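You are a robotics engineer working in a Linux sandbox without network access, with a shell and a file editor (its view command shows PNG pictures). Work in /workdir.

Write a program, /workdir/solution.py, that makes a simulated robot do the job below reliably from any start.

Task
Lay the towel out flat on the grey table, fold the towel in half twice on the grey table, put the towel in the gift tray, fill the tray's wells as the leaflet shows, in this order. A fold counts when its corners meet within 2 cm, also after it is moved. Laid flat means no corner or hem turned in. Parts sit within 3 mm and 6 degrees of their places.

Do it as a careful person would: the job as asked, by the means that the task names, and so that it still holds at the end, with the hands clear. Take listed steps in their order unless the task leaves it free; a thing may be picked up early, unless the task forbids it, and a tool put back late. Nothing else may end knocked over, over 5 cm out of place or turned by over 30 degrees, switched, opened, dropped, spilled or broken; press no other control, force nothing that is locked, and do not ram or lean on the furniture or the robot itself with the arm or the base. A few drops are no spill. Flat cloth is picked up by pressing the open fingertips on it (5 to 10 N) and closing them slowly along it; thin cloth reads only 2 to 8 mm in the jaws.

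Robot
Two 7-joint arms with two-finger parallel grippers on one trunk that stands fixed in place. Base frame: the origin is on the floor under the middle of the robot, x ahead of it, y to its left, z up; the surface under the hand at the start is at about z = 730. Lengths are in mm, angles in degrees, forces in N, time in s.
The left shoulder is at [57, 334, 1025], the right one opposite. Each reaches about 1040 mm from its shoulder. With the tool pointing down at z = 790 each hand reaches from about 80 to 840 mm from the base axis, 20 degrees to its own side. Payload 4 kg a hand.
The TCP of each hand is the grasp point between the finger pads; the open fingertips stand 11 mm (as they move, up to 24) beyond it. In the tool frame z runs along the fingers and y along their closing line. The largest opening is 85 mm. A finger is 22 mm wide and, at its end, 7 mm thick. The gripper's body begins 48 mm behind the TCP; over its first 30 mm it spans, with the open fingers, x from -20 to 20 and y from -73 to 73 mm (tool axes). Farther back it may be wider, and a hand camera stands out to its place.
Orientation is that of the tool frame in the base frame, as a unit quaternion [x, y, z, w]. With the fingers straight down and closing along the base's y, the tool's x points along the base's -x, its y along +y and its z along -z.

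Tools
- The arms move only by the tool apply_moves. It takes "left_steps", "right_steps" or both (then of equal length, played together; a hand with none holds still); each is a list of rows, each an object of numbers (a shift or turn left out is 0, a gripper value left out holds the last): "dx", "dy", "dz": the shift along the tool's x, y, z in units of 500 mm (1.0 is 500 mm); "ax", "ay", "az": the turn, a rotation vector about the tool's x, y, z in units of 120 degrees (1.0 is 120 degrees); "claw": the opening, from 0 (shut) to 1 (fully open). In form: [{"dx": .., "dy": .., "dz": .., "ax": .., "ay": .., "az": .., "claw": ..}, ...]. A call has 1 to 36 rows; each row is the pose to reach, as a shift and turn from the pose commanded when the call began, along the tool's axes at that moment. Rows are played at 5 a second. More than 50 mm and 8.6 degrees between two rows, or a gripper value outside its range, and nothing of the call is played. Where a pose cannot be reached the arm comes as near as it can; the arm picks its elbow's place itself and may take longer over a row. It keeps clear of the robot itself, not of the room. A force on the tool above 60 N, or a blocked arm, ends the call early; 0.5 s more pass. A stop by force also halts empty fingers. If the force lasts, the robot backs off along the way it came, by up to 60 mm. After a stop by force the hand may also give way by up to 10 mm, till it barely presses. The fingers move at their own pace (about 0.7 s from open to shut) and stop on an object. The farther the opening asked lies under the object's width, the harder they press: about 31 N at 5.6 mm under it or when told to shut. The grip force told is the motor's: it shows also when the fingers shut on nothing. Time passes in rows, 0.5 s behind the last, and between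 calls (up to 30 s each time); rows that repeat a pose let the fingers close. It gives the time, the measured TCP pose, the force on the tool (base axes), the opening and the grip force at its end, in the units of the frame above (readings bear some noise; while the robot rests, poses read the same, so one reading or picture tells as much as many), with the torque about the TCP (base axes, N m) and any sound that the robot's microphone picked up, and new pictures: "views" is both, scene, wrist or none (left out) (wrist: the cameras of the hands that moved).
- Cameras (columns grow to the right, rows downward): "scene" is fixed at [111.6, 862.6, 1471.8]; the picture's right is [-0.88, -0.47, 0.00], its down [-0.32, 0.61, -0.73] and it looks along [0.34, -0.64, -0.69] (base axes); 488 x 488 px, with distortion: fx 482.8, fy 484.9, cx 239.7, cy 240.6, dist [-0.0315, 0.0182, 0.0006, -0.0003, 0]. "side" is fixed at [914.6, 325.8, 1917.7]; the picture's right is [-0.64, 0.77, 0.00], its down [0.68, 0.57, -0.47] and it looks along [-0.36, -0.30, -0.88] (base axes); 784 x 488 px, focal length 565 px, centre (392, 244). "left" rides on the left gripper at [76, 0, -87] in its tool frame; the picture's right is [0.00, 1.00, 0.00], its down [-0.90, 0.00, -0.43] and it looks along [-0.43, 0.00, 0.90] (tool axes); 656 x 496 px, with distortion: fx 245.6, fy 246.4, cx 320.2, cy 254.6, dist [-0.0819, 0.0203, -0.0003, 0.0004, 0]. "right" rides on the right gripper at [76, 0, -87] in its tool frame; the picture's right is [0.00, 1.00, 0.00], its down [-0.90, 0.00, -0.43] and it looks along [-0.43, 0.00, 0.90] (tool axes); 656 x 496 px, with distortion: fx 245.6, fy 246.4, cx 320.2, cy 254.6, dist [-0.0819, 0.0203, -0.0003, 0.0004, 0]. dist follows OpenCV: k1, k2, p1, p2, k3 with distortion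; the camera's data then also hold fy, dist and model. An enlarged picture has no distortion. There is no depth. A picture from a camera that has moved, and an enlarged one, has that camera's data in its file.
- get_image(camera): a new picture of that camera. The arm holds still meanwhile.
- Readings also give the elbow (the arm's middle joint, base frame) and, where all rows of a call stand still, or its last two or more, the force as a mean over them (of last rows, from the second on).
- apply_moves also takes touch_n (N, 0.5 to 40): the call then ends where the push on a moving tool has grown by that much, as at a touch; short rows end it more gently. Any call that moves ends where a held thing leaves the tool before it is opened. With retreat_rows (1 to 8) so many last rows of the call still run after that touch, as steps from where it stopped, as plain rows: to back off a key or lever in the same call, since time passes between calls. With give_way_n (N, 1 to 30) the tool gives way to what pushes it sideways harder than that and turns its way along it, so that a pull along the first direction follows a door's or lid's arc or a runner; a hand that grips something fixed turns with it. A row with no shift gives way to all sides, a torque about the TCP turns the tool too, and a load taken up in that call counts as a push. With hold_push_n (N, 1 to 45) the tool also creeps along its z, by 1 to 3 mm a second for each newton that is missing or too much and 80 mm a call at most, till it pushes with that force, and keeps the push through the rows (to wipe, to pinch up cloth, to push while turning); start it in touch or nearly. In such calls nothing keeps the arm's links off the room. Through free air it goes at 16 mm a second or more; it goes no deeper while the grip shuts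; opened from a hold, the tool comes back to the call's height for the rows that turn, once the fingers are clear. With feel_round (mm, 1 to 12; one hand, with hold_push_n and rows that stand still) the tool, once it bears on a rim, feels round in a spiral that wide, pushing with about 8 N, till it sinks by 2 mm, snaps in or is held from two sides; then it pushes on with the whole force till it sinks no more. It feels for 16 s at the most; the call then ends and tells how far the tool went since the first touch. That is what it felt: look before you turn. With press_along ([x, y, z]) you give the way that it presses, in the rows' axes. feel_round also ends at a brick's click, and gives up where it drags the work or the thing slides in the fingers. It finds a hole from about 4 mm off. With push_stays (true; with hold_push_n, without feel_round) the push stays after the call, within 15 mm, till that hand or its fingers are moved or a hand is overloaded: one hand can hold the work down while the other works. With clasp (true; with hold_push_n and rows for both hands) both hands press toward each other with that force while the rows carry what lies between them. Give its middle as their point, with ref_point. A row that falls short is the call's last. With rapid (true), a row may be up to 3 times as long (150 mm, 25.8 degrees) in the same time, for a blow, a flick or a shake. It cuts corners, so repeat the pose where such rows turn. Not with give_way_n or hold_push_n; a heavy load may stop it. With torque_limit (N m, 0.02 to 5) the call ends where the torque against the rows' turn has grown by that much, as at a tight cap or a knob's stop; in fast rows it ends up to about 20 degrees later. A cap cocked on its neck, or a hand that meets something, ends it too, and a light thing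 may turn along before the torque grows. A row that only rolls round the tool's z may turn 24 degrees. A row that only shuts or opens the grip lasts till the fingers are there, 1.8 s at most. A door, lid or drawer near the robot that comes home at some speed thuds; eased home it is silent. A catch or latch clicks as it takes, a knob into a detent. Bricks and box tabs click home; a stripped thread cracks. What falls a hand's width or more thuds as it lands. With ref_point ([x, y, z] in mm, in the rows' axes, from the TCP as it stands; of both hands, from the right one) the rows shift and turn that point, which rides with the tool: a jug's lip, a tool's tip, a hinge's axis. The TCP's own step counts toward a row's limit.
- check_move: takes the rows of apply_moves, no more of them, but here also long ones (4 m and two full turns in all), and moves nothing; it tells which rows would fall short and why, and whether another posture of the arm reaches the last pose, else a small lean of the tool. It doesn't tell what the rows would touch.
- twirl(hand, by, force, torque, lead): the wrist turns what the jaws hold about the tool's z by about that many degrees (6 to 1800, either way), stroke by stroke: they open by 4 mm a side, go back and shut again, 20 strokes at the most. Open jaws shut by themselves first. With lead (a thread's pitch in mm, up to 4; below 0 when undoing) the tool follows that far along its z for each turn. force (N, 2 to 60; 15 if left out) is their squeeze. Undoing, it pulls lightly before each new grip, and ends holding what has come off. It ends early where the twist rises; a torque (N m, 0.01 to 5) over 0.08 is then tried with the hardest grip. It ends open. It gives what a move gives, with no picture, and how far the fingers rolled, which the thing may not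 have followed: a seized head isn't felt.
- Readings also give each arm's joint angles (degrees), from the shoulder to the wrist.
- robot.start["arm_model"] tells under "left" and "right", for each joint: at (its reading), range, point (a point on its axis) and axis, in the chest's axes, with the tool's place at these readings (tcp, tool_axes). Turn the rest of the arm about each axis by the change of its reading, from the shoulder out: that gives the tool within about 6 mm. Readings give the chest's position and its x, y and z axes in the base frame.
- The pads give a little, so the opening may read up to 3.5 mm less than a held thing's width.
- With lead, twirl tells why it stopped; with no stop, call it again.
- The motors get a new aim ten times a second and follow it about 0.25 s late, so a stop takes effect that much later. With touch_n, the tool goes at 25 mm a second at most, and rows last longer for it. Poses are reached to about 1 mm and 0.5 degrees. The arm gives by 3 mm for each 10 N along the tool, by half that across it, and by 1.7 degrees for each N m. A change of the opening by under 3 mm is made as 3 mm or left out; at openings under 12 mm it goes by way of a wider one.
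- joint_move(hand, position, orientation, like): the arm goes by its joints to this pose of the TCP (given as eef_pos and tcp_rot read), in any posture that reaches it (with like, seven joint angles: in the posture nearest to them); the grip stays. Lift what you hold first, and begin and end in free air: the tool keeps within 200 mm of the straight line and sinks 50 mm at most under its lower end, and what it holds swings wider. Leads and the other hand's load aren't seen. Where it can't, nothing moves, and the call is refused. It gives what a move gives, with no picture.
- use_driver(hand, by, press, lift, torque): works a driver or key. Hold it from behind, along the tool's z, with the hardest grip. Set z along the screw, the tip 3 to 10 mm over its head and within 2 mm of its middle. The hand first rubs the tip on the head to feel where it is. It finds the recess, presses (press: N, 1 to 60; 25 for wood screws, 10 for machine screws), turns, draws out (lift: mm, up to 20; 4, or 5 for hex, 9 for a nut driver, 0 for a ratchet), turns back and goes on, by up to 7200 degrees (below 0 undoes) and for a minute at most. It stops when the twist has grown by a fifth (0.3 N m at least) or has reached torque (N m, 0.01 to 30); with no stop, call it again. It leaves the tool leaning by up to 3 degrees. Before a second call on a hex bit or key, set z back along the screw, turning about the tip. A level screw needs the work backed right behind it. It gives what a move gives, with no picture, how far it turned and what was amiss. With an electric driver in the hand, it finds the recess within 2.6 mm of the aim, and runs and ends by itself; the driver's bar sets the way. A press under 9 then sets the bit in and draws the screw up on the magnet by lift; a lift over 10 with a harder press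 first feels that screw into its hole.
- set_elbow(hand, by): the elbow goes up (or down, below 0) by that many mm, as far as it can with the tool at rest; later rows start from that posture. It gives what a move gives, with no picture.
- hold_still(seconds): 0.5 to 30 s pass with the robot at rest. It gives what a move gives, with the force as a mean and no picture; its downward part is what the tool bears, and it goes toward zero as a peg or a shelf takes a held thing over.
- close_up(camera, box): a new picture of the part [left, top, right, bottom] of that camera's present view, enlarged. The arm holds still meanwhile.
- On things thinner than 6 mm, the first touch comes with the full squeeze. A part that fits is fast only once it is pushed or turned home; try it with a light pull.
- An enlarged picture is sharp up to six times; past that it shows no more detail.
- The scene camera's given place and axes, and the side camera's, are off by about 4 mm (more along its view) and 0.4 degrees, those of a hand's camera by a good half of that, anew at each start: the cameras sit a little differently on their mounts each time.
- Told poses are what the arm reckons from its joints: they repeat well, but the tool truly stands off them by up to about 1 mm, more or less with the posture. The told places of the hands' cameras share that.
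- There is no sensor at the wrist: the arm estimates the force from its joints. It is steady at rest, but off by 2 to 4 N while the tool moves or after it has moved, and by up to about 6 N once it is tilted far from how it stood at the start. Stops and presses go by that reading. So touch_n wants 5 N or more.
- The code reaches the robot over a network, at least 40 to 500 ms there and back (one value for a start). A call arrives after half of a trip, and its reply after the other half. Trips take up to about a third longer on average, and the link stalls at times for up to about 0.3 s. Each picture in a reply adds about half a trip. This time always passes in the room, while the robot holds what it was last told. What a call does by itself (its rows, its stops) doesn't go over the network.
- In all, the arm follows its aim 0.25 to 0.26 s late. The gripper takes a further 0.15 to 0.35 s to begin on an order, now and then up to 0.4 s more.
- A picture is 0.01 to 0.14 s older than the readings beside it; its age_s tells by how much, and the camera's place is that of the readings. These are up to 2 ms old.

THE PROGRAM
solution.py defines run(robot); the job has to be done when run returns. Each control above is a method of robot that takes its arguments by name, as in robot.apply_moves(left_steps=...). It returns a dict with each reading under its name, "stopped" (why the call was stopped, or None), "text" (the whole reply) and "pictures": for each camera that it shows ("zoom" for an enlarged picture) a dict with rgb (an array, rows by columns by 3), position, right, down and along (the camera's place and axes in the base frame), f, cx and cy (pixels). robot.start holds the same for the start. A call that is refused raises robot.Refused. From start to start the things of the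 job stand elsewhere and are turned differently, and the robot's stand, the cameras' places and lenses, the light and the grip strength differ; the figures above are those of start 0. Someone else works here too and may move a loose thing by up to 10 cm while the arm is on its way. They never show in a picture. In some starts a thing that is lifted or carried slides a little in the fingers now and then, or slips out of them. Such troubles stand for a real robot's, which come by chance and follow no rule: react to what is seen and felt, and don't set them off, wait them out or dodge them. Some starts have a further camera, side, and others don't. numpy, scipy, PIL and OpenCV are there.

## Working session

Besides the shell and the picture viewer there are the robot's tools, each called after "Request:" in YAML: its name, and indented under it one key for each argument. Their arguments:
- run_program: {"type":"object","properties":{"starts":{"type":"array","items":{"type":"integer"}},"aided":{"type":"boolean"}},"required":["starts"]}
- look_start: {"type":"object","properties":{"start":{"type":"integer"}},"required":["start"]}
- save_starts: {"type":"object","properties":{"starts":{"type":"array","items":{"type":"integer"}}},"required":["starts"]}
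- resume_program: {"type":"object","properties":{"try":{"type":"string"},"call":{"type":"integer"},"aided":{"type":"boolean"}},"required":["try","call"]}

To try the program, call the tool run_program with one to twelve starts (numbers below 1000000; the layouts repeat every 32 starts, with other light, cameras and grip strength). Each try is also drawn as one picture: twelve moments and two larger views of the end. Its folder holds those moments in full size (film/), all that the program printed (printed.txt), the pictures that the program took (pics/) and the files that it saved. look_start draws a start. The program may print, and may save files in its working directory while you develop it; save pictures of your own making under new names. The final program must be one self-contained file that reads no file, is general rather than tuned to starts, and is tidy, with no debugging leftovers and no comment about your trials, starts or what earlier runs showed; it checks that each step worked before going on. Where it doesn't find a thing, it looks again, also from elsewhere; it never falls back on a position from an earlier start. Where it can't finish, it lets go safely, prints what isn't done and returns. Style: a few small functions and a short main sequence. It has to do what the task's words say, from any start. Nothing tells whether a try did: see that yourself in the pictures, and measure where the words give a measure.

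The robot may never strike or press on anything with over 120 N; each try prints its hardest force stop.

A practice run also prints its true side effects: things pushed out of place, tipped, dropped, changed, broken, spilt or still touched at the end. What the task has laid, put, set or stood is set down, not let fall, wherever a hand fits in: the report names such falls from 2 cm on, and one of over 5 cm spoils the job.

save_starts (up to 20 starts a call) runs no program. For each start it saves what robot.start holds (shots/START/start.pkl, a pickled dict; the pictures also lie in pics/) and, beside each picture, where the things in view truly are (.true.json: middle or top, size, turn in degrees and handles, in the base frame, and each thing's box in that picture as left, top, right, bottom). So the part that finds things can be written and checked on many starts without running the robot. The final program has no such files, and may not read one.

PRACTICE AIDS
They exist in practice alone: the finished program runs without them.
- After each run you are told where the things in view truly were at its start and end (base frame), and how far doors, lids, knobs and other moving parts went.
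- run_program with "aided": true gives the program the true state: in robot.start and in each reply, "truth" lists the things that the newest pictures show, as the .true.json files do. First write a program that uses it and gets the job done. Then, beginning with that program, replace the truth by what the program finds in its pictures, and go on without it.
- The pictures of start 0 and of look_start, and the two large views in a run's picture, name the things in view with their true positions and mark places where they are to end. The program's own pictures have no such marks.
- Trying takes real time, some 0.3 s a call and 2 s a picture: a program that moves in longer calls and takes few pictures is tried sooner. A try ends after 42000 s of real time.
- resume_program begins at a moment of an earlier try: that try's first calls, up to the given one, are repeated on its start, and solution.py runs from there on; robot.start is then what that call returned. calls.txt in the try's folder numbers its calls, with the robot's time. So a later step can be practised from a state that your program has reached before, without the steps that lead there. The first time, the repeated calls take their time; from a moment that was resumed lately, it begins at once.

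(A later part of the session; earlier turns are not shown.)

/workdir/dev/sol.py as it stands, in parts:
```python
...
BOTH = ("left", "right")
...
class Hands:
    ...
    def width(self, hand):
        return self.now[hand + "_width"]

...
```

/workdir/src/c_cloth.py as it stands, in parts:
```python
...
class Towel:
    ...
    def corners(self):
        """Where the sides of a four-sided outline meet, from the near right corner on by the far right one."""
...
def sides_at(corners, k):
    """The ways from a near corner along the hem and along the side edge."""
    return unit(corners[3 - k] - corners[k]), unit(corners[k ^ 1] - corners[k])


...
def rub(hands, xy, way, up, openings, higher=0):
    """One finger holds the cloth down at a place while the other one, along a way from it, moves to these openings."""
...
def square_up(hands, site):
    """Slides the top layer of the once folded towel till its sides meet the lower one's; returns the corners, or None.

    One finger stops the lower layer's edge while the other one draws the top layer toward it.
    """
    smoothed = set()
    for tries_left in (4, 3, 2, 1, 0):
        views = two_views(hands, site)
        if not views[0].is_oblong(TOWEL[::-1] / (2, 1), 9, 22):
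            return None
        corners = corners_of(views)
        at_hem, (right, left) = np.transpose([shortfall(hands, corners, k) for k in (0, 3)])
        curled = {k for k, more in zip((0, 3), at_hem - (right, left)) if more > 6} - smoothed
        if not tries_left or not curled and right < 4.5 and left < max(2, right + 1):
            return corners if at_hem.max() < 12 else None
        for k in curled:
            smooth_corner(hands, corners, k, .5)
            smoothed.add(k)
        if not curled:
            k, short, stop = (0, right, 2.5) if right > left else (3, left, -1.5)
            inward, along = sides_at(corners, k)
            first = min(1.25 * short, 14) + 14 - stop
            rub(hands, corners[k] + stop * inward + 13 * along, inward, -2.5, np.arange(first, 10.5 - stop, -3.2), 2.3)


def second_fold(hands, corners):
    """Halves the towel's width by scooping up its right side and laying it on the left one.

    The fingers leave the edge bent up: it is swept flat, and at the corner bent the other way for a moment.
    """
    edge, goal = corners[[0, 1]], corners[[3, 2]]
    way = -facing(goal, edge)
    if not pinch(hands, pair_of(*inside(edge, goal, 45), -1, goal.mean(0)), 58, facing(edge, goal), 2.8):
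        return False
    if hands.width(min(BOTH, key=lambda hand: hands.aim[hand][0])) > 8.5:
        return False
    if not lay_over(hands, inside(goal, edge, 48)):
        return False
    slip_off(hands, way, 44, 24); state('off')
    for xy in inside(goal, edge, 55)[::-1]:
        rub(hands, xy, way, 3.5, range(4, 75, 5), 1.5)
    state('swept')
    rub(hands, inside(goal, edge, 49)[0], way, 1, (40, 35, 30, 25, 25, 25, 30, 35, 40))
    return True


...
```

```bash
cd /workdir; cat src/a_core.py src/f_main.py; cat dev/dbg.py; cat dev/build.sh dev/mk.sh dev/mkt.sh dev/lg.sh
```

```text
"""Lays the towel out, folds it twice, puts it in the gift tray and fills the tray's wells.

Lengths are in mm and angles in degrees, in the base frame. A pose is the array
[x, y, z, yaw, lean along x, lean along y] of a hand whose fingers point down; its
place is that of the shut fingertips.
"""
import itertools

import cv2
import numpy as np
from scipy import ndimage, optimize
from scipy.spatial.transform import Rotation

BOTH = ("left", "right")
OTHER = {"left": "right", "right": "left"}
SIDE = {"left": 1, "right": -1}
SHOULDER = {"left": np.array([57, 334, 1025]), "right": np.array([57, -334, 1025])}
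REACH = (265, 722)           # from the shoulder to the wrist's middle
UPPER_ARM, FOREARM, WRIST_BEND = 420, 314, 113
TIP = 24.5                   # from the TCP to the shut fingertips
WRIST = 310 + TIP            # from the wrist's middle to the shut fingertips
CAMERA = (76, 87 + TIP)      # a hand's camera stands this far beside and behind them
FINGER = ((13, (41, 52), 100), (15, (41, 72), 62), (21, (41, 76), 45))   # half width, y span, z from the camera
ELBOW_UP = [0, 20, 0, 80, 0, 80, 0]
TABLE = 730
X, Y = np.array([1., 0.]), np.array([0., 1.])


class Failed(Exception):
    """A step did not work out."""


# ---------------------------------------------------------------- geometry

def unit(v):
    return np.asarray(v, float) / max(np.linalg.norm(v), 1e-9)


def length(v):
    return np.linalg.norm(v, axis=-1)


def heading(angle):
    return np.array([np.cos(np.radians(angle)), np.sin(np.radians(angle))])


def bearing(v):
    return np.degrees(np.arctan2(v[1], v[0]))


def across(v):
    return np.array([-v[1], v[0]])


def turning(angle):
    return np.array([heading(angle), heading(angle + 90)]).T


def nearest(angle, to, period=360):
    """The angle, less whole periods, that is nearest to another."""
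    return to + (angle - to + period / 2) % period - period / 2


def pose(xy, z, yaw=0., lean=(0., 0.)):
    return np.array([xy[0], xy[1], z, yaw, lean[0], lean[1]], float)


def shifted(p, xy=(0, 0), z=0):
    return p + pose(xy, z)


def leaning(lean):
    return Rotation.from_rotvec([lean[1], -lean[0], 0], degrees=True)


def axes(p):
    """The tool's x, y and z at a pose, as columns."""
    turn = leaning(p[4:]) * Rotation.from_euler("z", p[3], degrees=True)
    return turn.as_matrix() @ np.diag([-1., 1., -1.])


def reaches(hand, p):
    """Whether the arm gets to a pose with its elbow up and its wrist not bent to the limit."""
    wrist = p[:3] - WRIST * axes(p)[:, 2] - SHOULDER[hand]
    out, far = length(wrist[:2]), length(wrist)
    if out < REACH[0] or far > REACH[1]:
        return False
    slope = np.arctan2(wrist[2], out) - np.arccos((FOREARM ** 2 + far ** 2 - UPPER_ARM ** 2) / (2 * FOREARM * far))
    return np.append(np.cos(slope) * unit(wrist[:2]), np.sin(slope)) @ axes(p)[:, 2] > np.cos(np.radians(WRIST_BEND))


def in_reach(hand, p, way=None):
    """The pose, leaning no more than the arm needs to get there (along a given way, or radially)."""
    way = unit(p[:2] - SHOULDER[hand][:2]) if way is None else way
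    leans = (p + pose((0, 0), 0, 0, way * angle) for angle in sorted(range(-44, 45, 2), key=abs))
    return next((q for q in leans if reaches(hand, q)), p)


def easy_yaw(hand, xy):
    """The yaw in the middle of the wrist's range, with the camera facing away from the shoulder."""
    return bearing(np.subtract(xy[:2], SHOULDER[hand][:2])) + 180 * SIDE[hand]


def maximise(score, start, step):
    options = {"initial_simplex": np.vstack([start, start + step * np.eye(len(start))]), "xatol": .02, "maxfev": 400}
    return optimize.minimize(lambda v: -score(v), start, method="Nelder-Mead", options=options).x


# ---------------------------------------------------------------- pictures

def project(cam, points):
    """Pixels of points in a picture."""
    v = np.asarray(points, float) - cam["position"]
    depth = np.maximum(v @ cam["along"], 1)
    x, y = v @ cam["right"] / depth, v @ cam["down"] / depth
    k1, k2 = cam.get("dist", (0, 0))[:2]
    r2 = x * x + y * y
    gain = 1 + k1 * r2 + k2 * r2 * r2
    return np.stack([cam["cx"] + cam["f"] * gain * x, cam["cy"] + cam.get("fy", cam["f"]) * gain * y], -1)


def shades(cam, image, xy, z):
    """Values of an image made from a picture, at places on a level plane."""
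    pixel = project(cam, np.column_stack([xy, np.broadcast_to(z, len(xy))]))
    return ndimage.map_coordinates(image, pixel.T[::-1], order=1, mode="nearest")


def past_fingers(cam):
    """The pixels of a hand's picture that its open fingers leave free."""
    free = np.ones(cam["rgb"].shape[:2], np.uint8)
    tool = np.array([[0, -.9, -.43], [1, 0, 0], [0, -.43, .9]]) @ [cam["right"], cam["down"], cam["along"]]
    for side in (1, -1):
        finger = [(x * half - CAMERA[0], y * side, z) for half, ys, z in FINGER for x in (1, -1) for y in ys]
        cv2.fillConvexPoly(free, cv2.convexHull(project(cam, cam["position"] + finger @ tool).astype(np.int32)), 0)
    return free


class Plan:
    """A picture as seen from straight above on a level plane; columns run along x, rows along y."""

    def __init__(self, cam, low, high, z, scale=1.):
        self.cam, self.low, self.z, self.scale = cam, np.asarray(low, float), z, scale
        x, y = np.meshgrid(*(np.arange(a, b, 1 / scale) for a, b in zip(low, high)))
        self.xy = np.dstack([x, y])
        pixel = project(cam, np.dstack([x, y, np.full_like(x, z)])).astype(np.float32)
        self.rgb = cv2.remap(cam["rgb"], pixel, None, cv2.INTER_LINEAR, borderMode=cv2.BORDER_REPLICATE)
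        self.seen = cv2.remap(past_fingers(cam), pixel, None, cv2.INTER_NEAREST) > 0

    def places(self, pixels):
        return self.low + np.reshape(pixels, (-1, 2)) / self.scale

    def shows_whole(self, patch):
        return not (morph(np.pad(patch, 1), cv2.MORPH_DILATE, 2) & ~np.pad(self.seen, 1)).any()

    def at(self, image, xy):
        """Values of an image of this plan at places."""
        pixel = (np.asarray(xy) - self.low) * self.scale
        return ndimage.map_coordinates(image.astype(np.float32), [pixel[..., 1], pixel[..., 0]], order=1)


def tints(rgb, grey=None):
    """Log brightness, and the log of red and blue over green, all against the table's grey."""
    r, g, b = np.moveaxis(np.log(blurred(rgb, .8) + 6), -1, 0)
    maps = np.array([g, r - g, b - g])
    if grey is None:
        grey = (abs(maps[1]) < .3) & (abs(maps[2]) < .3) & (g > np.log(50))
    return maps - np.median(maps[:, grey], axis=1)[:, None, None]


def blurred(image, sigma):
    return cv2.GaussianBlur(image.astype(np.float32), (0, 0), sigma)


def disc(radius):
    return cv2.getStructuringElement(cv2.MORPH_ELLIPSE, (2 * int(radius) + 1,) * 2)


def morph(image, operation, radius):
    if image.dtype == bool:
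        return cv2.morphologyEx(image.astype(np.uint8), operation, disc(radius)) > 0
    return cv2.morphologyEx(image, operation, disc(radius))


def blobs(mask, least=1):
    """The connected patches of a mask, largest first."""
    count, labels, stats, _ = cv2.connectedComponentsWithStats(mask.astype(np.uint8))
    order = sorted(range(1, count), key=lambda i: -stats[i, cv2.CC_STAT_AREA])
    return [labels == i for i in order[:12] if stats[i, cv2.CC_STAT_AREA] >= least]


def outline(mask):
    found, _ = cv2.findContours(mask.astype(np.uint8), cv2.RETR_EXTERNAL, cv2.CHAIN_APPROX_NONE)
    return max(found, key=cv2.contourArea)[:, 0]


# ---------------------------------------------------------------- the robot

class Hands:
    """Moves the two hands through poses and takes pictures with their cameras."""

    def __init__(self, robot):
        self.robot, self.now = robot, robot.start
        self.aim, self.lens = {}, {}
        for hand in BOTH:
            wrist_turn = SIDE[hand] * self.now[hand + "_joint angles"][6]
            self.aim[hand] = self.measured(hand, easy_yaw(hand, self.now[hand + "_eef_pos"]) - wrist_turn)

    def untwist(self):
        """Brings arms whose shoulders have wound backward into the usual posture."""
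        for hand in BOTH:
            swing, bend = self.now[hand + "_joint angles"][:2]
            if bend < 0 or abs(swing) > 110:
                self.lift([hand], max(1, TABLE + 340 - self.aim[hand][2]))
                place = [400, float(np.clip(self.aim[hand][1] * SIDE[hand], 300, 650) * SIDE[hand]), TABLE + 380]
                try:
                    self.now = self.robot.joint_move(hand=hand, position=place, orientation=[1, 0, 0, 0], like=ELBOW_UP)
                except self.robot.Refused as refusal:
                    print(f"The {hand} arm keeps its posture: {refusal}")
                self.aim[hand] = self.measured(hand, 180 * SIDE[hand])

    def measured(self, hand, near_yaw):
        turn = Rotation.from_quat(self.now[hand + "_tcp_rot"])
        z = turn.apply([0, 0, 1])
        lean = unit(z[:2]) * np.degrees(np.arccos(np.clip(-z[2], -1, 1)))
        yaw = bearing((leaning(lean).inv() * turn).apply([-1, 0, 0]))
        return np.array([*(self.now[hand + "_eef_pos"] + TIP * z), nearest(yaw, near_yaw), *lean])

    def width(self, hand):
        return self.now[hand + "_width"]

    def force(self, hand):
        return np.array(self.now[hand + "_contact_force"])

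    def move(self, ways, step=45, claw=None, wait=0, **options):
        """Leads hands through their lists of poses in step; returns why they stopped early, or None."""
        ways = {hand: np.vstack([self.aim[hand], way]) for hand, way in ways.items()}
        rows = {hand: [] for hand in ways}
        for k in range(1, max(map(len, ways.values()), default=0)):
            legs = [way[k] - way[k - 1] for way in ways.values()]
            count = max(max(length(d[:3]) / step, length(d[3:]) / 8) for d in legs)
            for hand, way in ways.items():
                rows[hand] += list(np.linspace(way[k - 1], way[k], max(1, int(np.ceil(count))) + 1)[1:])
        rows = {hand: part + part[-1:] * wait for hand, part in rows.items()}
        for first in range(0, max(map(len, rows.values()), default=0), 36):
            stopped = self.play({hand: part[first:first + 36] for hand, part in rows.items()}, claw, options)
            if stopped:
                return stopped

    def play(self, rows, claw, options):
        steps = {hand + "_steps": [self.row(hand, p, opening) for p, opening in zip(part, np.broadcast_to(claw, len(part)))]
                 for hand, part in rows.items()}
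        self.now = self.robot.apply_moves(**steps, **options)
        reached = {hand: self.measured(hand, (self.aim[hand][3] + part[-1][3]) / 2) for hand, part in rows.items()}
        off = [reached[hand] - part[-1] for hand, part in rows.items()]
        short = any(length(d[:3]) > 12 or length(d[3:]) > 4 for d in off)
        astray = self.now["stopped"] or short or "hold_push_n" in options
        self.aim.update(reached if astray else {hand: part[-1] for hand, part in rows.items()})
        return self.now["stopped"] or ("fell short" if short else None)

    def row(self, hand, p, claw):
        frame = axes(self.aim[hand])
        shift = frame.T @ (p[:3] - self.aim[hand][:3] - TIP * (axes(p) - frame)[:, 2]) / 500
        turn = Rotation.from_matrix(frame.T @ axes(p)).as_rotvec(degrees=True) / 120
        row = dict(zip(("dx", "dy", "dz", "ax", "ay", "az"), map(float, [*shift, *turn])))
        return row if claw is None else {**row, "claw": min(1., float(claw) / 85)}

    def grip(self, which, claw):
        """Opens or shuts the fingers and waits till they stand still."""
        self.move({hand: self.aim[hand] for hand in which}, claw=claw, wait=3)
        for _ in range(3):
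            before = [self.width(hand) for hand in which]
            if all(abs(width - claw) < 4 for width in before):
                return
            self.move({hand: self.aim[hand] for hand in which})
            if np.allclose(before, [self.width(hand) for hand in which], atol=.5):
                return

    def lift(self, which, by, **options):
        return self.move({hand: in_reach(hand, shifted(self.aim[hand], z=by)) for hand in which}, **options)

    def out_of_way(self, hand, y):
        """The goal, if it needs one, that takes the other hand clear of a hand at this y."""
        other = OTHER[hand]
        aside = in_reach(other, pose((380, y + 420 * SIDE[other]), TABLE + 290, 180 * SIDE[other]))
        return {other: aside} if (self.aim[other][1] - y) * SIDE[other] < 380 else {}

    def travel(self, goals, height=TABLE + 110, claw=None):
        """Up to a safe height, over to the goals and down to them; a hand with no goal stands aside."""
        if len(goals) == 1:
            (hand, goal), = goals.items()
            goals = {**goals, **self.out_of_way(hand, goal[1])}
        ways = {}
        for hand, goal in goals.items():
            start = self.aim[hand]
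            ways[hand] = [in_reach(hand, shifted(start, z=max(0, height - start[2]))),
                          in_reach(hand, shifted(goal, z=max(0, height - goal[2]))), goal]
        return self.move(ways, claw=claw)

    def look(self, hand, low, high, height, z=TABLE, turn=0):
        """An enlarged picture of a rectangle from a camera this high above the table."""
        self.untwist()
        yaw = 180 * SIDE[hand] + turn
        xy = np.add(low, high) / 2 + (CAMERA[0] - .15 * height) * heading(yaw)
        self.travel({hand: in_reach(hand, pose(xy, TABLE + height - CAMERA[1], yaw))}, claw=85)
        return self.zoom(hand, low, high, z)

    def picture(self, hand):
        cam = self.robot.get_image(camera=hand)["pictures"][hand]
        self.lens[hand] = cam, self.measured(hand, 0)
        return cam

    def zoom(self, hand, low, high, z):
        """An enlarged picture of a level rectangle."""
        if hand not in self.lens:
            self.picture(hand)
        cam, then = self.lens[hand]
        here = self.measured(hand, 0)
        corners = np.array([[x, y, z] for x in (low[0], high[0]) for y in (low[1], high[1])])
        pixels = project(cam, (corners - here[:3]) @ axes(here) @ axes(then).T + then[:3])
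        size = np.array(cam["rgb"].shape[1::-1])
        half = size * min(.5, max(np.ptp(pixels, axis=0) / size) / 2)
        middle = np.clip((pixels.min(0) + pixels.max(0)) / 2, half, size - half)
        box = [int(v) for v in (*(middle - half), *(middle + half))]
        return self.robot.close_up(camera=hand, box=box)["pictures"]["zoom"]

# ---------------------------------------------------------------- the job

def pack_towel(hands, site):
    """Lays the towel flat, folds it twice and puts it in the tray, beginning anew where a step went wrong."""
    for _ in range(8):
        lay_flat(hands, site)
        if fold_and_pack(hands, site):
            return
        set_down(hands, site)
    raise Failed("the towel would not lie flat, fold evenly and stay so in the tray")


def hands_clear(hands):
    """Lowers what a hand still holds till it touches, lets go and lifts both hands."""
    for hand in BOTH:
        if hands.now[hand + "_gripper_force"] > 5 and hands.width(hand) > 1:
            hands.move({hand: shifted(hands.aim[hand], z=TABLE + 10 - hands.aim[hand][2])}, step=5, touch_n=5)
            let_go(hands, [hand], hands.width(hand) + 25)
        hands.lift([hand], max(1, TABLE + 200 - hands.aim[hand][2]))


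def run(robot):
    hands = Hands(robot)
    steps = {"making room": clear_room, "folding and packing the towel": pack_towel, "filling the wells": fill_wells}
    try:
        site = Site(hands)
        for name in list(steps):
            steps[name](hands, site)
            del steps[name]
        print("Done: the folded towel is in the gift tray and the six wells are filled.")
    except (Failed, robot.Refused) as trouble:
        print(f"Not done: {', '.join(steps)} ({trouble}).")
    hands_clear(hands)
# ---- debug wrapper (never part of the final program)
import pickle, time, functools
class D: hang=0; flip=1; shares=((.06,.94),(.2,.8)); back=55; press=(2,5); only1=0; q=None; ims=[]; thick=(1.5,2.8); depth=(27,42); up=-1; snaps=0; sides=0; n=0; robot=None; hands=None; truth=None; t0=time.time(); tag=''; pulls=[]; folding=0
def log(*a):
    with open('log.txt','a') as f: print('%5.0f'%(D.hands.now['clock'] if D.hands else 0),*[np.round(x,1).tolist() if isinstance(x,(np.ndarray,float,np.floating)) else x for x in a],file=f)
def true(name,cam='scene'):
    r=D.robot.get_image(camera=cam); return [t for t in r.get('truth') or [] if name in t['name']]
def tcorners():
    t=[t for t in D.truth or [] if t['name']=='towel']
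    return (np.array(t[0]['own_corners']),t[0]['lies_open']) if t else (None,None)
def ttowel(tag=''):
    c,o=tcorners()
    if c is not None and tag=='hang': log('  hang z',(c[:,2]-730).astype(int).tolist())
    return c
def snap(name,P=None,size=700,cam='scene'):
    if P is None: r=D.robot.get_image(camera=cam); p=r['pictures'][cam]
    else:
        if not hasattr(D,cam): setattr(D,cam,D.robot.get_image(camera=cam)['pictures'][cam])
        c=getattr(D,cam); px=project(c,np.array(P,float)); H,W=c['rgb'].shape[:2]
        s=min(size*c['f']/((np.array(P)-c['position'])@c['along'])/2,W/2-1); sy=s*H/W
        x=np.clip(px[0],s,W-s-1);y=np.clip(px[1],sy,H-sy-1)
        r=D.robot.close_up(camera=cam,box=[int(v) for v in(x-s,y-sy,x+s,y+sy)]); p=r['pictures']['zoom']
    D.truth=r.get('truth'); D.n+=1; cv2.imwrite('s%02d_%s.jpg'%(D.n,name),p['rgb'][...,::-1]); ttowel(name)
class Spy:
    def __init__(s,r): s.r=r; s.start=r.start; s.Refused=r.Refused; s.calls=0
    def __getattr__(s,k):
        f=getattr(s.r,k)
        def g(**a):
            r=f(**a); s.calls+=1
            if r.get('truth') and r.get('pictures'): D.truth=r['truth']
            if r.get('stopped') and 'as much as was asked' not in r['stopped']: log('  STOP',r['stopped'].split(';')[0][11:],'at',np.array(r['left_eef_pos']),np.array(r['right_eef_pos']))
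            return r
        return g
def keep(kind,**k):
    D.n+=1; name='s%02d_%s'%(D.n,kind); pickle.dump(dict(k,truth=D.truth),open(name+'.pkl','wb')); return name
def wrap(name,after):
    f=globals().get(name)
    def g(*a,**k):
        r=f(*a,**k); after(r,*a,**k); return r
    globals()[name]=g
_hi=Hands.__init__
def _hinit(s,r): _hi(s,r); D.hands=s
Hands.__init__=_hinit
_pl=Hands.play
def _play(s,rows,*a):
    r=_pl(s,rows,*a)
    if r=='fell short': log('  SHORT',*[x for h in rows for x in(h[0],rows[h][-1].round().astype(int).tolist(),'at',s.aim[h][:4].round().astype(int).tolist())],s.now['text'][s.now['text'].find('short')-60:][:200].replace('\n',' '))
    return r
Hands.play=_play
def gaps():
    c,o=tcorners()
    return '' if c is None else 'open %.2f '%o+(' '.join('%d,%d'%tuple((c[i]-c[j])[:2]) for i in range(4) for j in range(i+1,4) if length(c[i]-c[j])<100) if o>.35 else quad())*D.folding
_ti=Towel.__init__
def _tinit(s,cam,*a,**k):
    name=keep('towel',cam=cam,args=a); _ti(s,cam,*a,**k); s.name=name
    if D.tag or s.mask is None: return
    im=s.plan.rgb[...,::-1].copy(); cv2.polylines(im,[outline(s.mask)],True,(0,0,255))
    c=ttowel()
    for i,q in enumerate(c if c is not None else []): cv2.circle(im,tuple(int(v) for v in q[:2]-s.plan.low),4,[(255,0,255),(0,255,255),(255,0,0),(0,255,0)][i],-1)
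    s.im=im; cv2.imwrite(name+'.jpg',im.transpose(1,0,2)); q=s.corners()
    log(name,'#%d'%D.robot.calls,'share %.2f'%s.share,'sides',length(q-np.roll(q,-1,0)).round().astype(int).tolist(),'blunt %d'%max(length(s.ring-p).min() for p in q),gaps())
Towel.__init__=_tinit
_ec=two_views
def two_views(*a):
    D.tag='x'; r=_ec(*a); D.tag=''; D.folding=1; q=np.mean([t.corners() for t in r],0); c,o=tcorners()
    log('views #%d'%D.robot.calls,length(q-np.roll(q,-1,0)).round().astype(int).tolist(),gaps(),'true %.1f'%true_skew() if .4<r[0].share<.7 else ''); return r
def _short(r,h,q,k,*a):
    cam,teal,broken=D.teal; name=keep('short',cam=cam,q=q,k=k,a=a); im=np.dstack([teal*200]*3).astype(np.uint8); im[broken]=0,0,255
    z=(a or [733])[0]; inward,along=sides_at(q,k); u,v=np.meshgrid(np.arange(-10,68,.5),np.arange(-12,62,.5)); P=q[k]+np.outer(v,inward)+np.outer(u,along)
    rgb=np.dstack([shades(cam,cam['rgb'][...,c],P,z).reshape(u.shape) for c in(2,1,0)]); im=np.hstack([rgb,im]); cv2.putText(im,'%.1f %.1f'%tuple(r),(170,140),0,.5,(0,128,255),2); cv2.imwrite(name+'.png',im)
    c,_=tcorners(); t=''
    if c is not None:
        c=c[length(c[:,:2]-q[k])<70]; c=c[np.argsort(-c[:,2])]; t=' '.join('%d,%d,%d'%((p[:2]-q[k])@along,(p[:2]-q[k])@inward,p[2]-730) for p in c)
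    log('  short',name[:3],k,r,'true',t)
wrap('shortfall',_short)
wrap('smooth_corner',lambda r,h,q,k,up:log('  smooth',k))
def true_skew():
    c,_=tcorners()
    if c is None: return 0
    top,low=(c[[0,3]],c[[1,2]]) if c[[0,3],2].mean()>c[[1,2],2].mean() else (c[[1,2]],c[[0,3]])
    return (top-low)[:,1].mean()
def _tips(r,t,*a):
    log('  hem %.2f span %d'%(r[1],length(r[0][0]-r[0][1])))
    for q in r[0]: cv2.circle(t.im,tuple(int(v) for v in q-t.plan.low),10,(0,0,255),2)
    cv2.imwrite(t.name+'.jpg',t.im.transpose(1,0,2))
wrap('best_tips',_tips)
def quad(way=None):
    c,o=tcorners()
    if c is None: return ''
    c=c[np.argsort(-c[:,2])]; return ' '.join('%d,%d'%tuple(v) for v in (c-c.mean(0))[:,:2].round())+' max %d'%max(length(a-b) for a in c for b in c)
wrap('draw_out',lambda r,h,way,*a:log('  drawn',r,h.width('left'),h.width('right')))
def state(tag):
    h=D.hands
    if D.snaps: snap(tag,(*middle_of(h),745),330)
    else: D.truth=D.robot.get_image(camera='scene').get('truth')
    c,o=tcorners()
    if c is not None: log('  C',tag,*['%d,%d,%d'%tuple(v) for v in (c-(0,0,730)).round()],'w',h.width('left'),h.width('right'))
def pic2(tag):
    h=D.hands
    for n in BOTH:
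        if n not in h.lens: h.picture(n)
        p=h.aim[n][:2]; cam=h.zoom(n,p-45,p+45,TABLE+15); im=cv2.resize(cam['rgb'][...,::-1],(330,250))
        cv2.putText(im,'%s %s %.1f'%(tag,n[0],h.width(n)),(5,20),0,.6,(0,0,255),2); D.ims.append(im); cv2.imwrite('m.jpg',np.hstack(D.ims))
wrap('lay_over',lambda r,*a:state('over'))
wrap('second_fold',lambda r,*a:(log('  fold2',r),state('crimp')))

wrap('pinch',lambda r,h,spots,*a,**k:log('  pinch',*['%s(%d,%d) lean %d w %.1f F %d'%(n[0],*spots[n][:2],length(spots[n][4:]),h.width(n),h.force(n)[2]) for n in spots]))
wrap('stretch',lambda r,h,m:(log('  stretch',*D.pulls[:1],*D.pulls[1:][-5:],'w',h.width('left'),h.width('right')),open('pulls.txt','a').write(' '.join(D.pulls)+'\n'),D.pulls.clear()))
wrap('trail',lambda r,h,s,hand:log('  trail',hand))
wrap('draw_in',lambda r,*a:log('  draw_in'))
wrap('lay_down',lambda r,h,s,e:e and log('  to edge'))
def leaflet():
    r=D.robot.get_image(camera='scene'); t=[t for t in r.get('truth') or [] if 'leaf' in t['name'] and 'box' in t]
    if t:
        b=np.clip(t[0]['box'],0,487); cv2.imwrite('leaflet.jpg',D.robot.close_up(camera='scene',box=[int(b[0]),int((b[1]+b[3])/2-20),int(b[2]),int(b[3])])['pictures']['zoom']['rgb'][...,::-1])
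_pi=parts_in
def parts_in(cam,low,high,fallen):
    name=keep('parts',cam=cam,args=(low,high),fallen=list(fallen)); D.spool=0; r=_pi(cam,low,high,fallen); o=[]
    T=[t for t in D.truth or [] if any(k in t['name'] for k in('spool','cedar','soap'))]
    for p in r:
        t=min(T,key=lambda t:length(p.xy-t['centre'][:2]),default=None)
        o.append('%s%s(%d,%d)'%(p.name,'' if p.stands else '_LYING%d'%p.turn,*p.xy)+('' if t is None else '[%s %.0f]'%(t['name'][:2],length(p.xy-t['centre'][:2]))))
    ((o or D.spool) and log(name,' '.join(o),'m%.2f'%D.spool if D.spool else '')); return r
wrap('survey',lambda r,h,s,w,*a:log('survey',*['%s%s:%.1f'%(p.name,'' if p.stands else 'L',p.doubt) for p in r]))
wrap('grasp',lambda r,h,hand,g,w:r or log('  grasp failed',hand,g,h.width(hand)))
wrap('shake_out',lambda r,*a:(log('  shake_out'),setattr(D,'folding',0)))
wrap('lies_in_tray',lambda r,*a:(log('  in tray',r,np.array(D.sides)),state('tray')))
_wv=well_in_view
def well_in_view(h,s,k):
    z=h.zoom; got=[]; h.zoom=lambda *a:(got.append(z(*a)),got[0])[1]
    r=_wv(h,s,k); del h.zoom; name=keep('well',cam=got[0],tray=s.tray.copy(),k=k); im=got[0]['rgb'][...,::-1].copy()
    for q in project(got[0],np.column_stack([r[0]+(well_rim(k)[0]-(WELLS[k][1],WELL_ROW))@turning(s.tray[2]).T,np.full(40,RIM)])): cv2.circle(im,tuple(int(v) for v in q),1,(255,0,0),-1)
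    cv2.imwrite(name+'.jpg',im); r[1]>.65 or log('  well',k,r[0],'c %.2f'%r[1]); return r
def _filled(r,h,s,k,*a):
    r or log('fill',k,r)
wrap('fill_well',_filled)
_mt=Site.measure_tray
def _mtr(s,*a): _mt(s,*a); log('tray',s.tray,'match %.2f contrast %.2f'%(D.match,D.contrast))
Site.measure_tray=_mtr
_un=Hands.untwist
def _unt(s):
    q={h:s.now[h+'_joint angles'] for h in BOTH}; _un(s)
    for h in BOTH:
        if q[h][1]<0 or abs(q[h][0])>110: log('  untwist',h,np.array(q[h]).astype(int).tolist(),np.array(s.now[h+'_joint angles']).astype(int).tolist())
Hands.untwist=_unt
def tpart(xy):
    t=[t for t in D.robot.get_image(camera='right').get('truth') or [] if any(k in t['name'] for k in('spool','cedar','soap'))]
    t=min(t,key=lambda t:length(xy-t['centre'][:2]),default=None); return t and (t['name'][:6],t['centre'],t['yaw'],t['tilt'])
_fi=fish_out
def fish_out(h,s,p):
    log('  fish',p.name,p.xy,'%d'%p.turn,np.array(p.size),'%.2f'%p.doubt,tpart(p.xy)); _fi(h,s,p)
wrap('stand_up',lambda r,h,p:log('  stand_up',p.name,tpart(p.xy) or [(t['name'][:6],t['tilt']) for t in true(p.name)]))
_si=Site.__init__
def _sinit(s,h): _si(s,h); log('site',s.tray,'%.2f'%D.match,s.near,s.far,s.right,s.left)
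Site.__init__=_sinit
wrap('hands_clear',lambda r,h:leaflet())
wrap('out_of_tray',lambda r,*a:log('  out_of_tray'))
wrap('insert',lambda r,h,s,k,seat:log('  insert',k,r,h.measured('right',-180)[:3]-seat[:3]))
_run=run
def run(robot):
    D.robot=Spy(robot)
    try: _run(D.robot)
    except Exception as e:
        import traceback; log("CRASH",repr(e),[(f.name,f.lineno) for f in traceback.extract_tb(e.__traceback__)][-4:])
    finally: log('END real %.0f'%(time.time()-D.t0))
#!/bin/bash
# build.sh main.py [nodebug]
cd /workdir; cat src/a_core.py src/b_site.py src/c_cloth.py src/d_seeparts.py src/e_parts.py $1 > solution.py
[ -z "$2" ] && cat dev/dbg.py >> solution.py
python3 -c "import ast;ast.parse(open('solution.py').read())"
#!/bin/bash
# mk.sh yN.py "params"
cd /workdir; (cat dev/yh.py dev/zh.py dev/$1; echo "$2") > dev/cur.py; dev/build.sh dev/cur.py
#!/bin/bash
# towel-only build: mkt.sh attempts passes
cd /workdir; sed "s/, \"filling the wells\": fill_wells//; s/range(8)/range(${1:-3})/" src/f_main.py > dev/cur.py; dev/build.sh dev/cur.py; sed -i "s/for _ in range(40):/for _ in range(${2:-40}):/" solution.py
#!/bin/bash
# lg.sh RUN [starts] : short log
for d in $(ls -d /workdir/runs/$1_start* | sort -t t -k3 -n); do s=${d##*start}; [ -n "$2" ] && [[ ",$2," != *",$s,"* ]] && continue; echo "== $s"; grep -v -E "${3:-_parts|^ *[0-9]+ pick}" $d/log.txt | sed -E 's/^ +//; s/  +/ /g; s/, /,/g; s/_towel #[0-9]+//; s/ lean 0//g; s/ F -?[0-9]+//g; s/share //; s/sides //' | cut -c1-230 | awk '{k=$2} k==p&&k=="SHORT"{next} {p=k; print}'; done
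```

```bash
cd /workdir; cat src/b_site.py; cat dev/s8.py dev/yh.py dev/zh.py; ls runs | tail -5
```

```text
# ---------------------------------------------------------------- the table and the tray

TRAY = np.array([282, 286])
RIM, TRAY_FLOOR, WELL_FLOOR = TABLE + 30, TABLE + 5, TABLE + 10
SPOOLS = ("teal", "yellow", "cream")
SIZE = {"cedar": (28, 28, 44), "soap": (54, 26, 45), **dict.fromkeys(("spool", *SPOOLS), (30, 30, 46))}
NAMES = (*SPOOLS, "cedar", "cedar", "soap")                          # the leaflet's order of filling
WELLS = tuple(zip(NAMES, (-112.5, -71.5, -30.5, 9.5, 48.5, 100.5)))  # their wells, along the row
WELL_ROW = -114              # the row, from the tray's middle
BED = np.array([0, 26])      # middle of the towel's compartment, from the tray's middle


class Site:
    """Where the tray and the free part of the table beside it are."""

    def __init__(self, hands):
        hands.untwist()
        self.find_tray(hands, (480, -300), (560, -80), (480, -520))
        self.far = self.tray[0] + TRAY[0] / 2 + 12
        hands.travel({"left": in_reach("left", pose((self.tray[0], self.right + 450), TABLE + 375, 180))})
        plan = Plan(hands.picture("left"), (self.far - 430, self.right + 30), (self.far, self.right + 850), TABLE, .5)
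        self.near = first_edge(plan, 0, -1, self.far - 300, slice(0, 250))
        self.left = first_edge(plan, 1, 1, self.right + 600, slice(70, None))
        self.middle = np.array([(self.near + self.far) / 2, np.clip(self.right + 245, -160, 340)])

    def find_tray(self, hands, *places):
        for x, y in places:
            hands.travel({"right": in_reach("right", pose((x, y), TABLE + 375, -180)),
                          "left": in_reach("left", pose((440, y + 620), TABLE + 375, 180))}, TABLE + 280, claw=85)
            match, self.tray = tray_in(hands.picture("right"), (120, -980), (900, 330))
            D.match = match
            if match > 1:
                self.right = max(self.in_tray(TRAY / 2)[1], self.in_tray(TRAY / (-2, 2))[1])
                return
        raise Failed("the gift tray was not found")

    def measure_tray(self, hands, filled):
        """Finds the tray anew and fixes its place by the wells that are still empty."""
        self.find_tray(hands, *(self.tray[:2] + (20, y) for y in (0, -120, 120)))
        row = self.in_tray((0, WELL_ROW))
        cam = hands.look("right", row - (150, 60), row + (150, 60), 300, RIM)
        self.tray, D.contrast = fit_wells(cam, self.tray, range(filled, len(WELLS)))

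    def relay(self):
        """The place beside the tray where the hands pass parts to each other."""
        return np.array([self.middle[0], np.clip(80, self.right + 90, self.right + 450)])

    def from_tray(self, xy):
        return (xy - self.tray[:2]) @ turning(self.tray[2])

    def well(self, k):
        return self.in_tray((WELLS[k][1], WELL_ROW))

    def in_tray(self, xy):
        """A place given from the tray's middle along its sides."""
        return self.tray[:2] + turning(self.tray[2]) @ xy


def well_rim(k):
    """Points on a well's rim, from the tray's middle, with their outward normals."""
    name, x = WELLS[k]
    half = np.array(SIZE[name][:2]) / 2 + .5
    if name in SPOOLS:
        normals = heading(np.arange(0, 360, 9)).T
        return (x, WELL_ROW) + half * normals, normals
    sides = [(n, t) for n in (X, Y, -X, -Y) for t in np.linspace(-.8, .8, 10)]
    return np.array([(x, WELL_ROW) + half * (n + t * across(n)) for n, t in sides]), np.array([n for n, _ in sides])


def tray_in(cam, low, high):
    """Rough middle and turn of the tray within a rectangle, with the match: a wooden square with a row of holes."""
    plan = Plan(cam, low, high, RIM, .5)
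    bright, red, blue = tints(plan.rgb)
    wood, best = np.clip(red - blue, 0, .35) * plan.seen, (0, None)
    for turn in range(-24, 25, 3):
        x, y = np.meshgrid(np.arange(-170, 171, 2), np.arange(-170, 171, 2))
        x, y = np.moveaxis(np.dstack([x, y]) @ turning(turn), -1, 0)
        square = (abs(x) < TRAY[0] / 2) & (abs(y) < TRAY[1] / 2)
        strip = (abs(x) < TRAY[0] / 2 - 4) & (abs(y - WELL_ROW) < 24)
        holes = sum(length(np.dstack([(x - at) / SIZE[name][0], (y - WELL_ROW) / SIZE[name][1]])) < .55
                    for name, at in WELLS)
        match = cv2.matchTemplate(wood, square.astype(np.float32), cv2.TM_CCOEFF_NORMED)
        pattern = (strip * (holes[strip].mean() - holes)).astype(np.float32)
        match += np.clip(cv2.matchTemplate(bright, pattern, cv2.TM_CCORR) / (pattern ** 2).sum(), 0, .3) * 2
        _, score, _, at = cv2.minMaxLoc(match)
        if score > best[0]:
            best = score, np.array([*(plan.places(at)[0] + 170), turn])
    return best


def fit_wells(cam, tray, which):
    """The tray's middle and turn that lay these empty wells' rims on a picture's edges, and how clear they are."""
    rims, normals = map(np.vstack, zip(*map(well_rim, which)))
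    middle, bright = rims.mean(0), tints(cam["rgb"], np.ones(cam["rgb"].shape[:2], bool))[0]

    def contrast(v, gap):
        ring = [v[:2] + (rims - middle + side * normals) * (1 + v[3] / 100) @ turning(v[2]).T for side in (gap, -gap)]
        outer, inner = (shades(cam, bright, xy, RIM) for xy in ring)
        return np.tanh(6 * (outer - inner)).mean() - .002 * (v[2] - tray[2]) ** 2 - .002 * v[3] ** 2

    v = np.array([*(tray[:2] + turning(tray[2]) @ middle), tray[2], 0])
    v = max((v + (x, y, 0, 0) for x, y in itertools.product(range(-16, 17, 2), repeat=2)), key=lambda u: contrast(u, 2.5))
    for gap in (2.5, 1.2, .6):
        v = maximise(lambda u: contrast(u, gap), v, gap / 2)
    turn = v[2] if len(which) > 1 else tray[2]
    return np.array([*(v[:2] - turning(turn) @ middle), turn]), contrast(v, 1.5)


def first_edge(plan, axis, way, start, band):
    """Where the table ends: the first long straight edge met when going from a start along an axis."""
    maps = tints(plan.rgb)
    steps = np.gradient(maps[:, band] if axis == 0 else maps[:, :, band], axis=2 - axis)
    strength = abs(np.median(steps, axis=1 + axis)).sum(0)
    places = plan.xy[0, :, 0] if axis == 0 else plan.xy[:, 0, 1]
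    strength[(places - start) * way < 0] = 0
    peaks = (strength > .35 * strength.max()) & (strength == ndimage.maximum_filter1d(strength, 7))
    return way * min(way * places[peaks])

def run(robot):
    h=Hands(robot); site=site_of(*SITE); D.folding=1; D.ims=[]; state('0')
    q=square_up(h,site); second_fold(h,q); log(is_packet(h,see_towel(h,site),TABLE+6),'#%d'%D.robot.calls)
    slide_tray(h,site,0); to_tray(h,site); slide_tray(h,site,0); lies_in_tray(h,site); log(quad()); snap('end',(*site.in_tray(BED),740),400)
def site_of(x,y):
    s=Site.__new__(Site); s.tray=np.array([x,y,0.]); s.right,s.far=y+143,x+153; s.near=x-190; s.left=y+845; s.middle=np.array([(s.near+s.far)/2,min(340,s.right+245)]); return s
def cs():
    D.truth=D.robot.get_image(camera='scene').get('truth'); return tcorners()[0]
def short_of(w): return np.hypot(57, 5.5) - np.sqrt(57 ** 2 - (w / 2 - 5.5) ** 2)
def widths(c):
    """hem lengths (top,bottom)"""
    w=np.array([length((c[0]-c[3])[:2]),length((c[1]-c[2])[:2])]); return w[::-1] if D.flip else w
def go(h,path,step=25,wait=0):
    r=lead(h,[(*p,0*X) for p in path],step,rigid=True)
    if wait: h.move({k:h.aim[k] for k in BOTH},wait=wait)
    return r
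def mid(h): return (h.aim['left'][:2]+h.aim['right'][:2])/2
def slip(h,way):
    shares = np.array([.25, .5, .75, 1, 1, 1])
    h.play({hand: [shifted(h.aim[hand], 18 * t * way) for t in shares] for hand in BOTH}, 4 + 32 * shares, {}); h.lift(BOTH, 70, step=20)
def rep(h,tag,two):
    c=cs()
    if c is None: return log('  L',tag,'no truth')
    g=unit(gap_of(h)); F=np.array([[*g,0],[*across(g),0],[0,0,1]]); m=(h.aim['left'][:3]+h.aim['right'][:3])/2; q=(c-m)@F.T
    if two: log('  L',tag,*['%d,%d,%d'%tuple(v) for v in (q-q.mean(0)).round()],'max %d'%max(length(a-b) for a in c for b in c),'w',h.width('left'),h.width('right'))
    else: log('  L',tag,*['%d,%d,%d'%tuple((q[i]-q[j]).round()) for i,j in((0,1),(3,2))],'w',h.width('left'),h.width('right'))
def land(h,way,goal,hang,P,tag,SLIP=18,OPEN=36,TILT=0,taut=1.,pic=1):
    gap=gap_of(h)*taut; m=mid(h); square=length(gap)*(Y*np.sign(gap[1]) if way[0] else X*np.sign(gap[0])); turn=nearest(bearing(square)-bearing(gap),0)
    go(h,[(m,hang/2,gap)]+[(m,hang,turning(t*turn)@gap) for t in((0,.33,.67,1) if abs(turn)>30 else (1,))],wait=3); rep(h,'hang '+tag,tag!='1')
    if pic: snap('hang',(*m,730+hang/2),330)
    P=[(goal-way*b,up,square,way*(TILT if b<100 else 0)) for b,up in P]
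    lead(h,P[:1],rigid=True); h.move({k:h.aim[k] for k in BOTH},wait=10); lead(h,P[1:],18,rigid=True)
    shares=np.array([.25,.5,.75,1,1,1]); h.play({k:[shifted(h.aim[k],SLIP*t*way) for t in shares] for k in BOTH},4+OPEN*shares,{}); h.lift(BOTH,70,step=20); rep(h,'laid '+tag,tag!='1')
def shut(h,ways,o):
    h.travel({k:shifted(w[0],z=45) for k,w in ways.items()},claw=o[0])
    h.move({k:[shifted(w[0],z=u) for u in(22,8,3,0)] for k,w in ways.items()},step=25,wait=2); F=[round(h.force(k)[2]) for k in ways]
    h.play({k:w[1:] for k,w in ways.items()},o[1:],{}); h.grip(ways,0); log('  shut F',F,'w',[h.width(k) for k in ways])
128_start34
129_start34
130_start34
131_start34
132_start34
```

```bash
cd /workdir; python3 - <<'E'
import re
p='src/c_cloth.py'; s=open(p).read()
s=s.replace("""            k, short, stop = (0, right, 2.5) if right > left else (3, left, -1.5)
            inward, along = sides_at(corners, k)
            first = min(1.25 * short, 14) + 14 - stop
            rub(hands, corners[k] + stop * inward + 13 * along, inward, -2.5, np.arange(first, 10.5 - stop, -3.2), 2.3)
""","""            k, short, stop = (0, right, 1) if right > left else (3, left, -1)
            inward, along = sides_at(corners, k)
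            openings = np.arange(min(short, 14) + 20.5, 14.5, -3.2) - stop
            rub(hands, corners[k] + stop * inward + 13 * along, inward, -2, openings, 2.8)
""")
s=s.replace("""    if hands.width(min(BOTH, key=lambda hand: hands.aim[hand][0])) > 8.5:
        return False
""","")
open(p,'w').write(s)
E
dev/mk.sh s8.py "SITE=(525,-125); D.hang=1"
```

```text
(no output)
```

Request:
resume_program:
  try: "118_start34"
  call: 120
  aided: true

```text
start 34: the program crashed; ended at 236 s after 0 calls; force stops 0; side effects: none; picture: runs/133_start34/film.png
truly, at the start (base frame, mm): towel middle [548.0, 311.0, 758.0], its own corners [[507.0, 412.0, 740.0], [512.0, 295.0, 731.0], [506.0, 214.0, 732.0], [636.0, 366.0, 735.0]], 18% lying open; grey table top [665.0, 205.0, 730.0], turned -90.0 degrees; gift tray top [525.0, -99.0, 735.0], turned -90.0 degrees; cedar block middle [736.0, 401.0, 752.0], turned -174.0 degrees; cedar block middle [609.0, 543.0, 752.0], turned 125.0 degrees; soap bar middle [431.0, 669.0, 752.0], turned -126.0 degrees; teal mending spool middle [667.0, 510.0, 753.0], turned 28.0 degrees; yellow mending spool middle [651.0, 598.0, 753.0], turned 160.0 degrees; cream mending spool middle [449.0, 567.0, 753.0], turned 78.0 degrees; gift tray middle [525.0, -125.0, 745.0], turned -90.0 degrees
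truly, at the end (base frame, mm): towel middle [526.0, 207.0, 732.0], its own corners [[423.0, 357.0, 734.0], [427.0, 352.0, 733.0], [431.0, 55.0, 731.0], [426.0, 62.0, 733.0]], 51% lying open; grey table top [665.0, 205.0, 730.0], turned -90.0 degrees; gift tray top [525.0, -99.0, 735.0], turned -90.0 degrees; cedar block middle [385.0, 605.0, 752.0], turned -141.0 degrees; cedar block middle [624.0, 680.0, 752.0], turned 135.0 degrees; soap bar middle [431.0, 669.0, 752.0], turned -126.0 degrees; teal mending spool middle [564.0, 620.0, 753.0], turned 40.0 degrees; yellow mending spool middle [651.0, 598.0, 753.0], turned 160.0 degrees; cream mending spool middle [475.0, 605.0, 753.0], turned 81.0 degrees; gift tray middle [525.0, -125.0, 745.0], turned -90.0 degrees; hand wheel middle [400.0, -410.0, 761.0], turned 90.0 degrees; stretcher middle [580.0, -382.0, 747.0], turned 0.0 degrees
Traceback (most recent call last):
  File "solution.py", line 1484, in <module>
    SITE=(525,-125); D.hang=1
                     ^
NameError: name 'D' is not defined
```

```bash
cd /workdir; dev/lg.sh 133
```

```text
== 34
grep: /workdir/runs/133_start34/log.txt: No such file or directory
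```

```bash
cd /workdir; dev/mk.sh s8.py "SITE=(525,-125)"; echo "D.hang=1" >> solution.py
```

```text
(no output)
```

Request:
resume_program:
  try: "118_start34"
  call: 120
  aided: true

```text
start 34: the program ran to its end; ended at 392 s after 78 calls; force stops 0; side effects: none; picture: runs/134_start34/film.png
truly, at the start (base frame, mm): towel middle [548.0, 311.0, 758.0], its own corners [[507.0, 412.0, 740.0], [512.0, 295.0, 731.0], [506.0, 214.0, 732.0], [636.0, 366.0, 735.0]], 18% lying open; grey table top [665.0, 205.0, 730.0], turned -90.0 degrees; gift tray top [525.0, -99.0, 735.0], turned -90.0 degrees; cedar block middle [736.0, 401.0, 752.0], turned -174.0 degrees; cedar block middle [609.0, 543.0, 752.0], turned 125.0 degrees; soap bar middle [431.0, 669.0, 752.0], turned -126.0 degrees; teal mending spool middle [667.0, 510.0, 753.0], turned 28.0 degrees; yellow mending spool middle [651.0, 598.0, 753.0], turned 160.0 degrees; cream mending spool middle [449.0, 567.0, 753.0], turned 78.0 degrees; gift tray middle [525.0, -125.0, 745.0], turned -90.0 degrees
truly, at the end (base frame, mm): towel middle [516.0, -125.0, 741.0], its own corners [[419.0, -45.0, 740.0], [429.0, -47.0, 737.0], [417.0, -65.0, 751.0], [421.0, -55.0, 739.0]], 25% lying open; grey table top [665.0, 205.0, 730.0], turned -90.0 degrees; gift tray top [525.0, -99.0, 735.0], turned -90.0 degrees; cedar block middle [385.0, 605.0, 752.0], turned -141.0 degrees; cedar block middle [624.0, 680.0, 752.0], turned 135.0 degrees; soap bar middle [431.0, 669.0, 752.0], turned -126.0 degrees; teal mending spool middle [564.0, 620.0, 753.0], turned 40.0 degrees; yellow mending spool middle [651.0, 598.0, 753.0], turned 160.0 degrees; cream mending spool middle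 [475.0, 605.0, 753.0], turned 81.0 degrees; gift tray middle [525.0, -125.0, 745.0], turned -90.0 degrees; hand wheel middle [400.0, -410.0, 761.0], turned 90.0 degrees; heddle block middle [400.0, -600.0, 762.0], turned -90.0 degrees; thumb nut middle [400.0, -480.0, 736.0], turned -90.0 degrees; thumb nut middle [400.0, -540.0, 736.0], turned -90.0 degrees; side frame middle [580.0, -605.0, 790.0], turned -90.0 degrees; loom beam middle [574.0, -440.0, 743.0], turned -90.0 degrees
```

```bash
cd /workdir; dev/lg.sh 134
```

```text
== 34
236 C 0 423,357,4 427,352,3 431,55,1 426,62,3 w 85.2 85.2
247 views #6 [210,300,208,305] open 0.51 -4,5 5,-7 true 6.0
251 short s03 0 [7.5,6.0] true 1,7,3 6,0,1
254 short s04 3 [0.5,1.0] true 0,1,4 3,6,3
272 views #18 [212,299,209,302] open 0.51 -4,5 4,-4 true 4.5
275 short s07 0 [4.0,4.0] true 2,4,4 6,0,1
278 short s08 3 [0.0,1.0] true 0,1,4 3,6,2
292 pinch l(620,101) w 4.8 r(439,98) w 8.4
296 C over 424,353,5 428,348,3 428,307,14 427,304,29 w 4.5 7.5
300 C off 425,355,5 428,350,3 429,327,23 426,341,22 w 48.0 48.3
323 C swept 424,354,4 428,349,2 427,342,14 424,347,16 w 74.4 4.5
332 fold2 True
332 C crimp 424,353,4 428,348,2 427,339,17 425,348,5 w 39.9 4.5
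334 s09 0.27 [214,146,208,155] blunt 5 open 0.27 1,-8 -1,1 -2,6 2,1 max 19
336 short s10 3 [14.5,17.5] true 7,17,17 5,8,5 4,3,4 8,8,2
336 True #50
341 tray [525.5,-124.3,0.1] match 1.57 contrast 1.00
343 s11 0.27 [213,146,207,154] blunt 3 open 0.27 1,-8 -1,1 -2,6 2,1 max 19
358 pinch l(616,263) w 3.9 r(436,259) w 6.9
371 drawn True 3.9 6.3
386 tray [525.0,-124.6,0.1] match 1.18 contrast 1.00
388 s12 0.26 [201,134,203,141] blunt 3 open 0.25 -4,-12 -2,8 0,-2 8,6 max 25
392 short s13 3 [22.5,19.5] true 0,20,21 0,0,10 2,10,9 9,1,7
392 in tray True [[146.0,208.7],[114.2,101.1]]
392 C tray 419,-45,10 429,-47,7 417,-65,21 421,-55,9 w 85.2 85.2
392 -4,-12 -2,8 0,-2 8,6 max 25
392 END real 316
```

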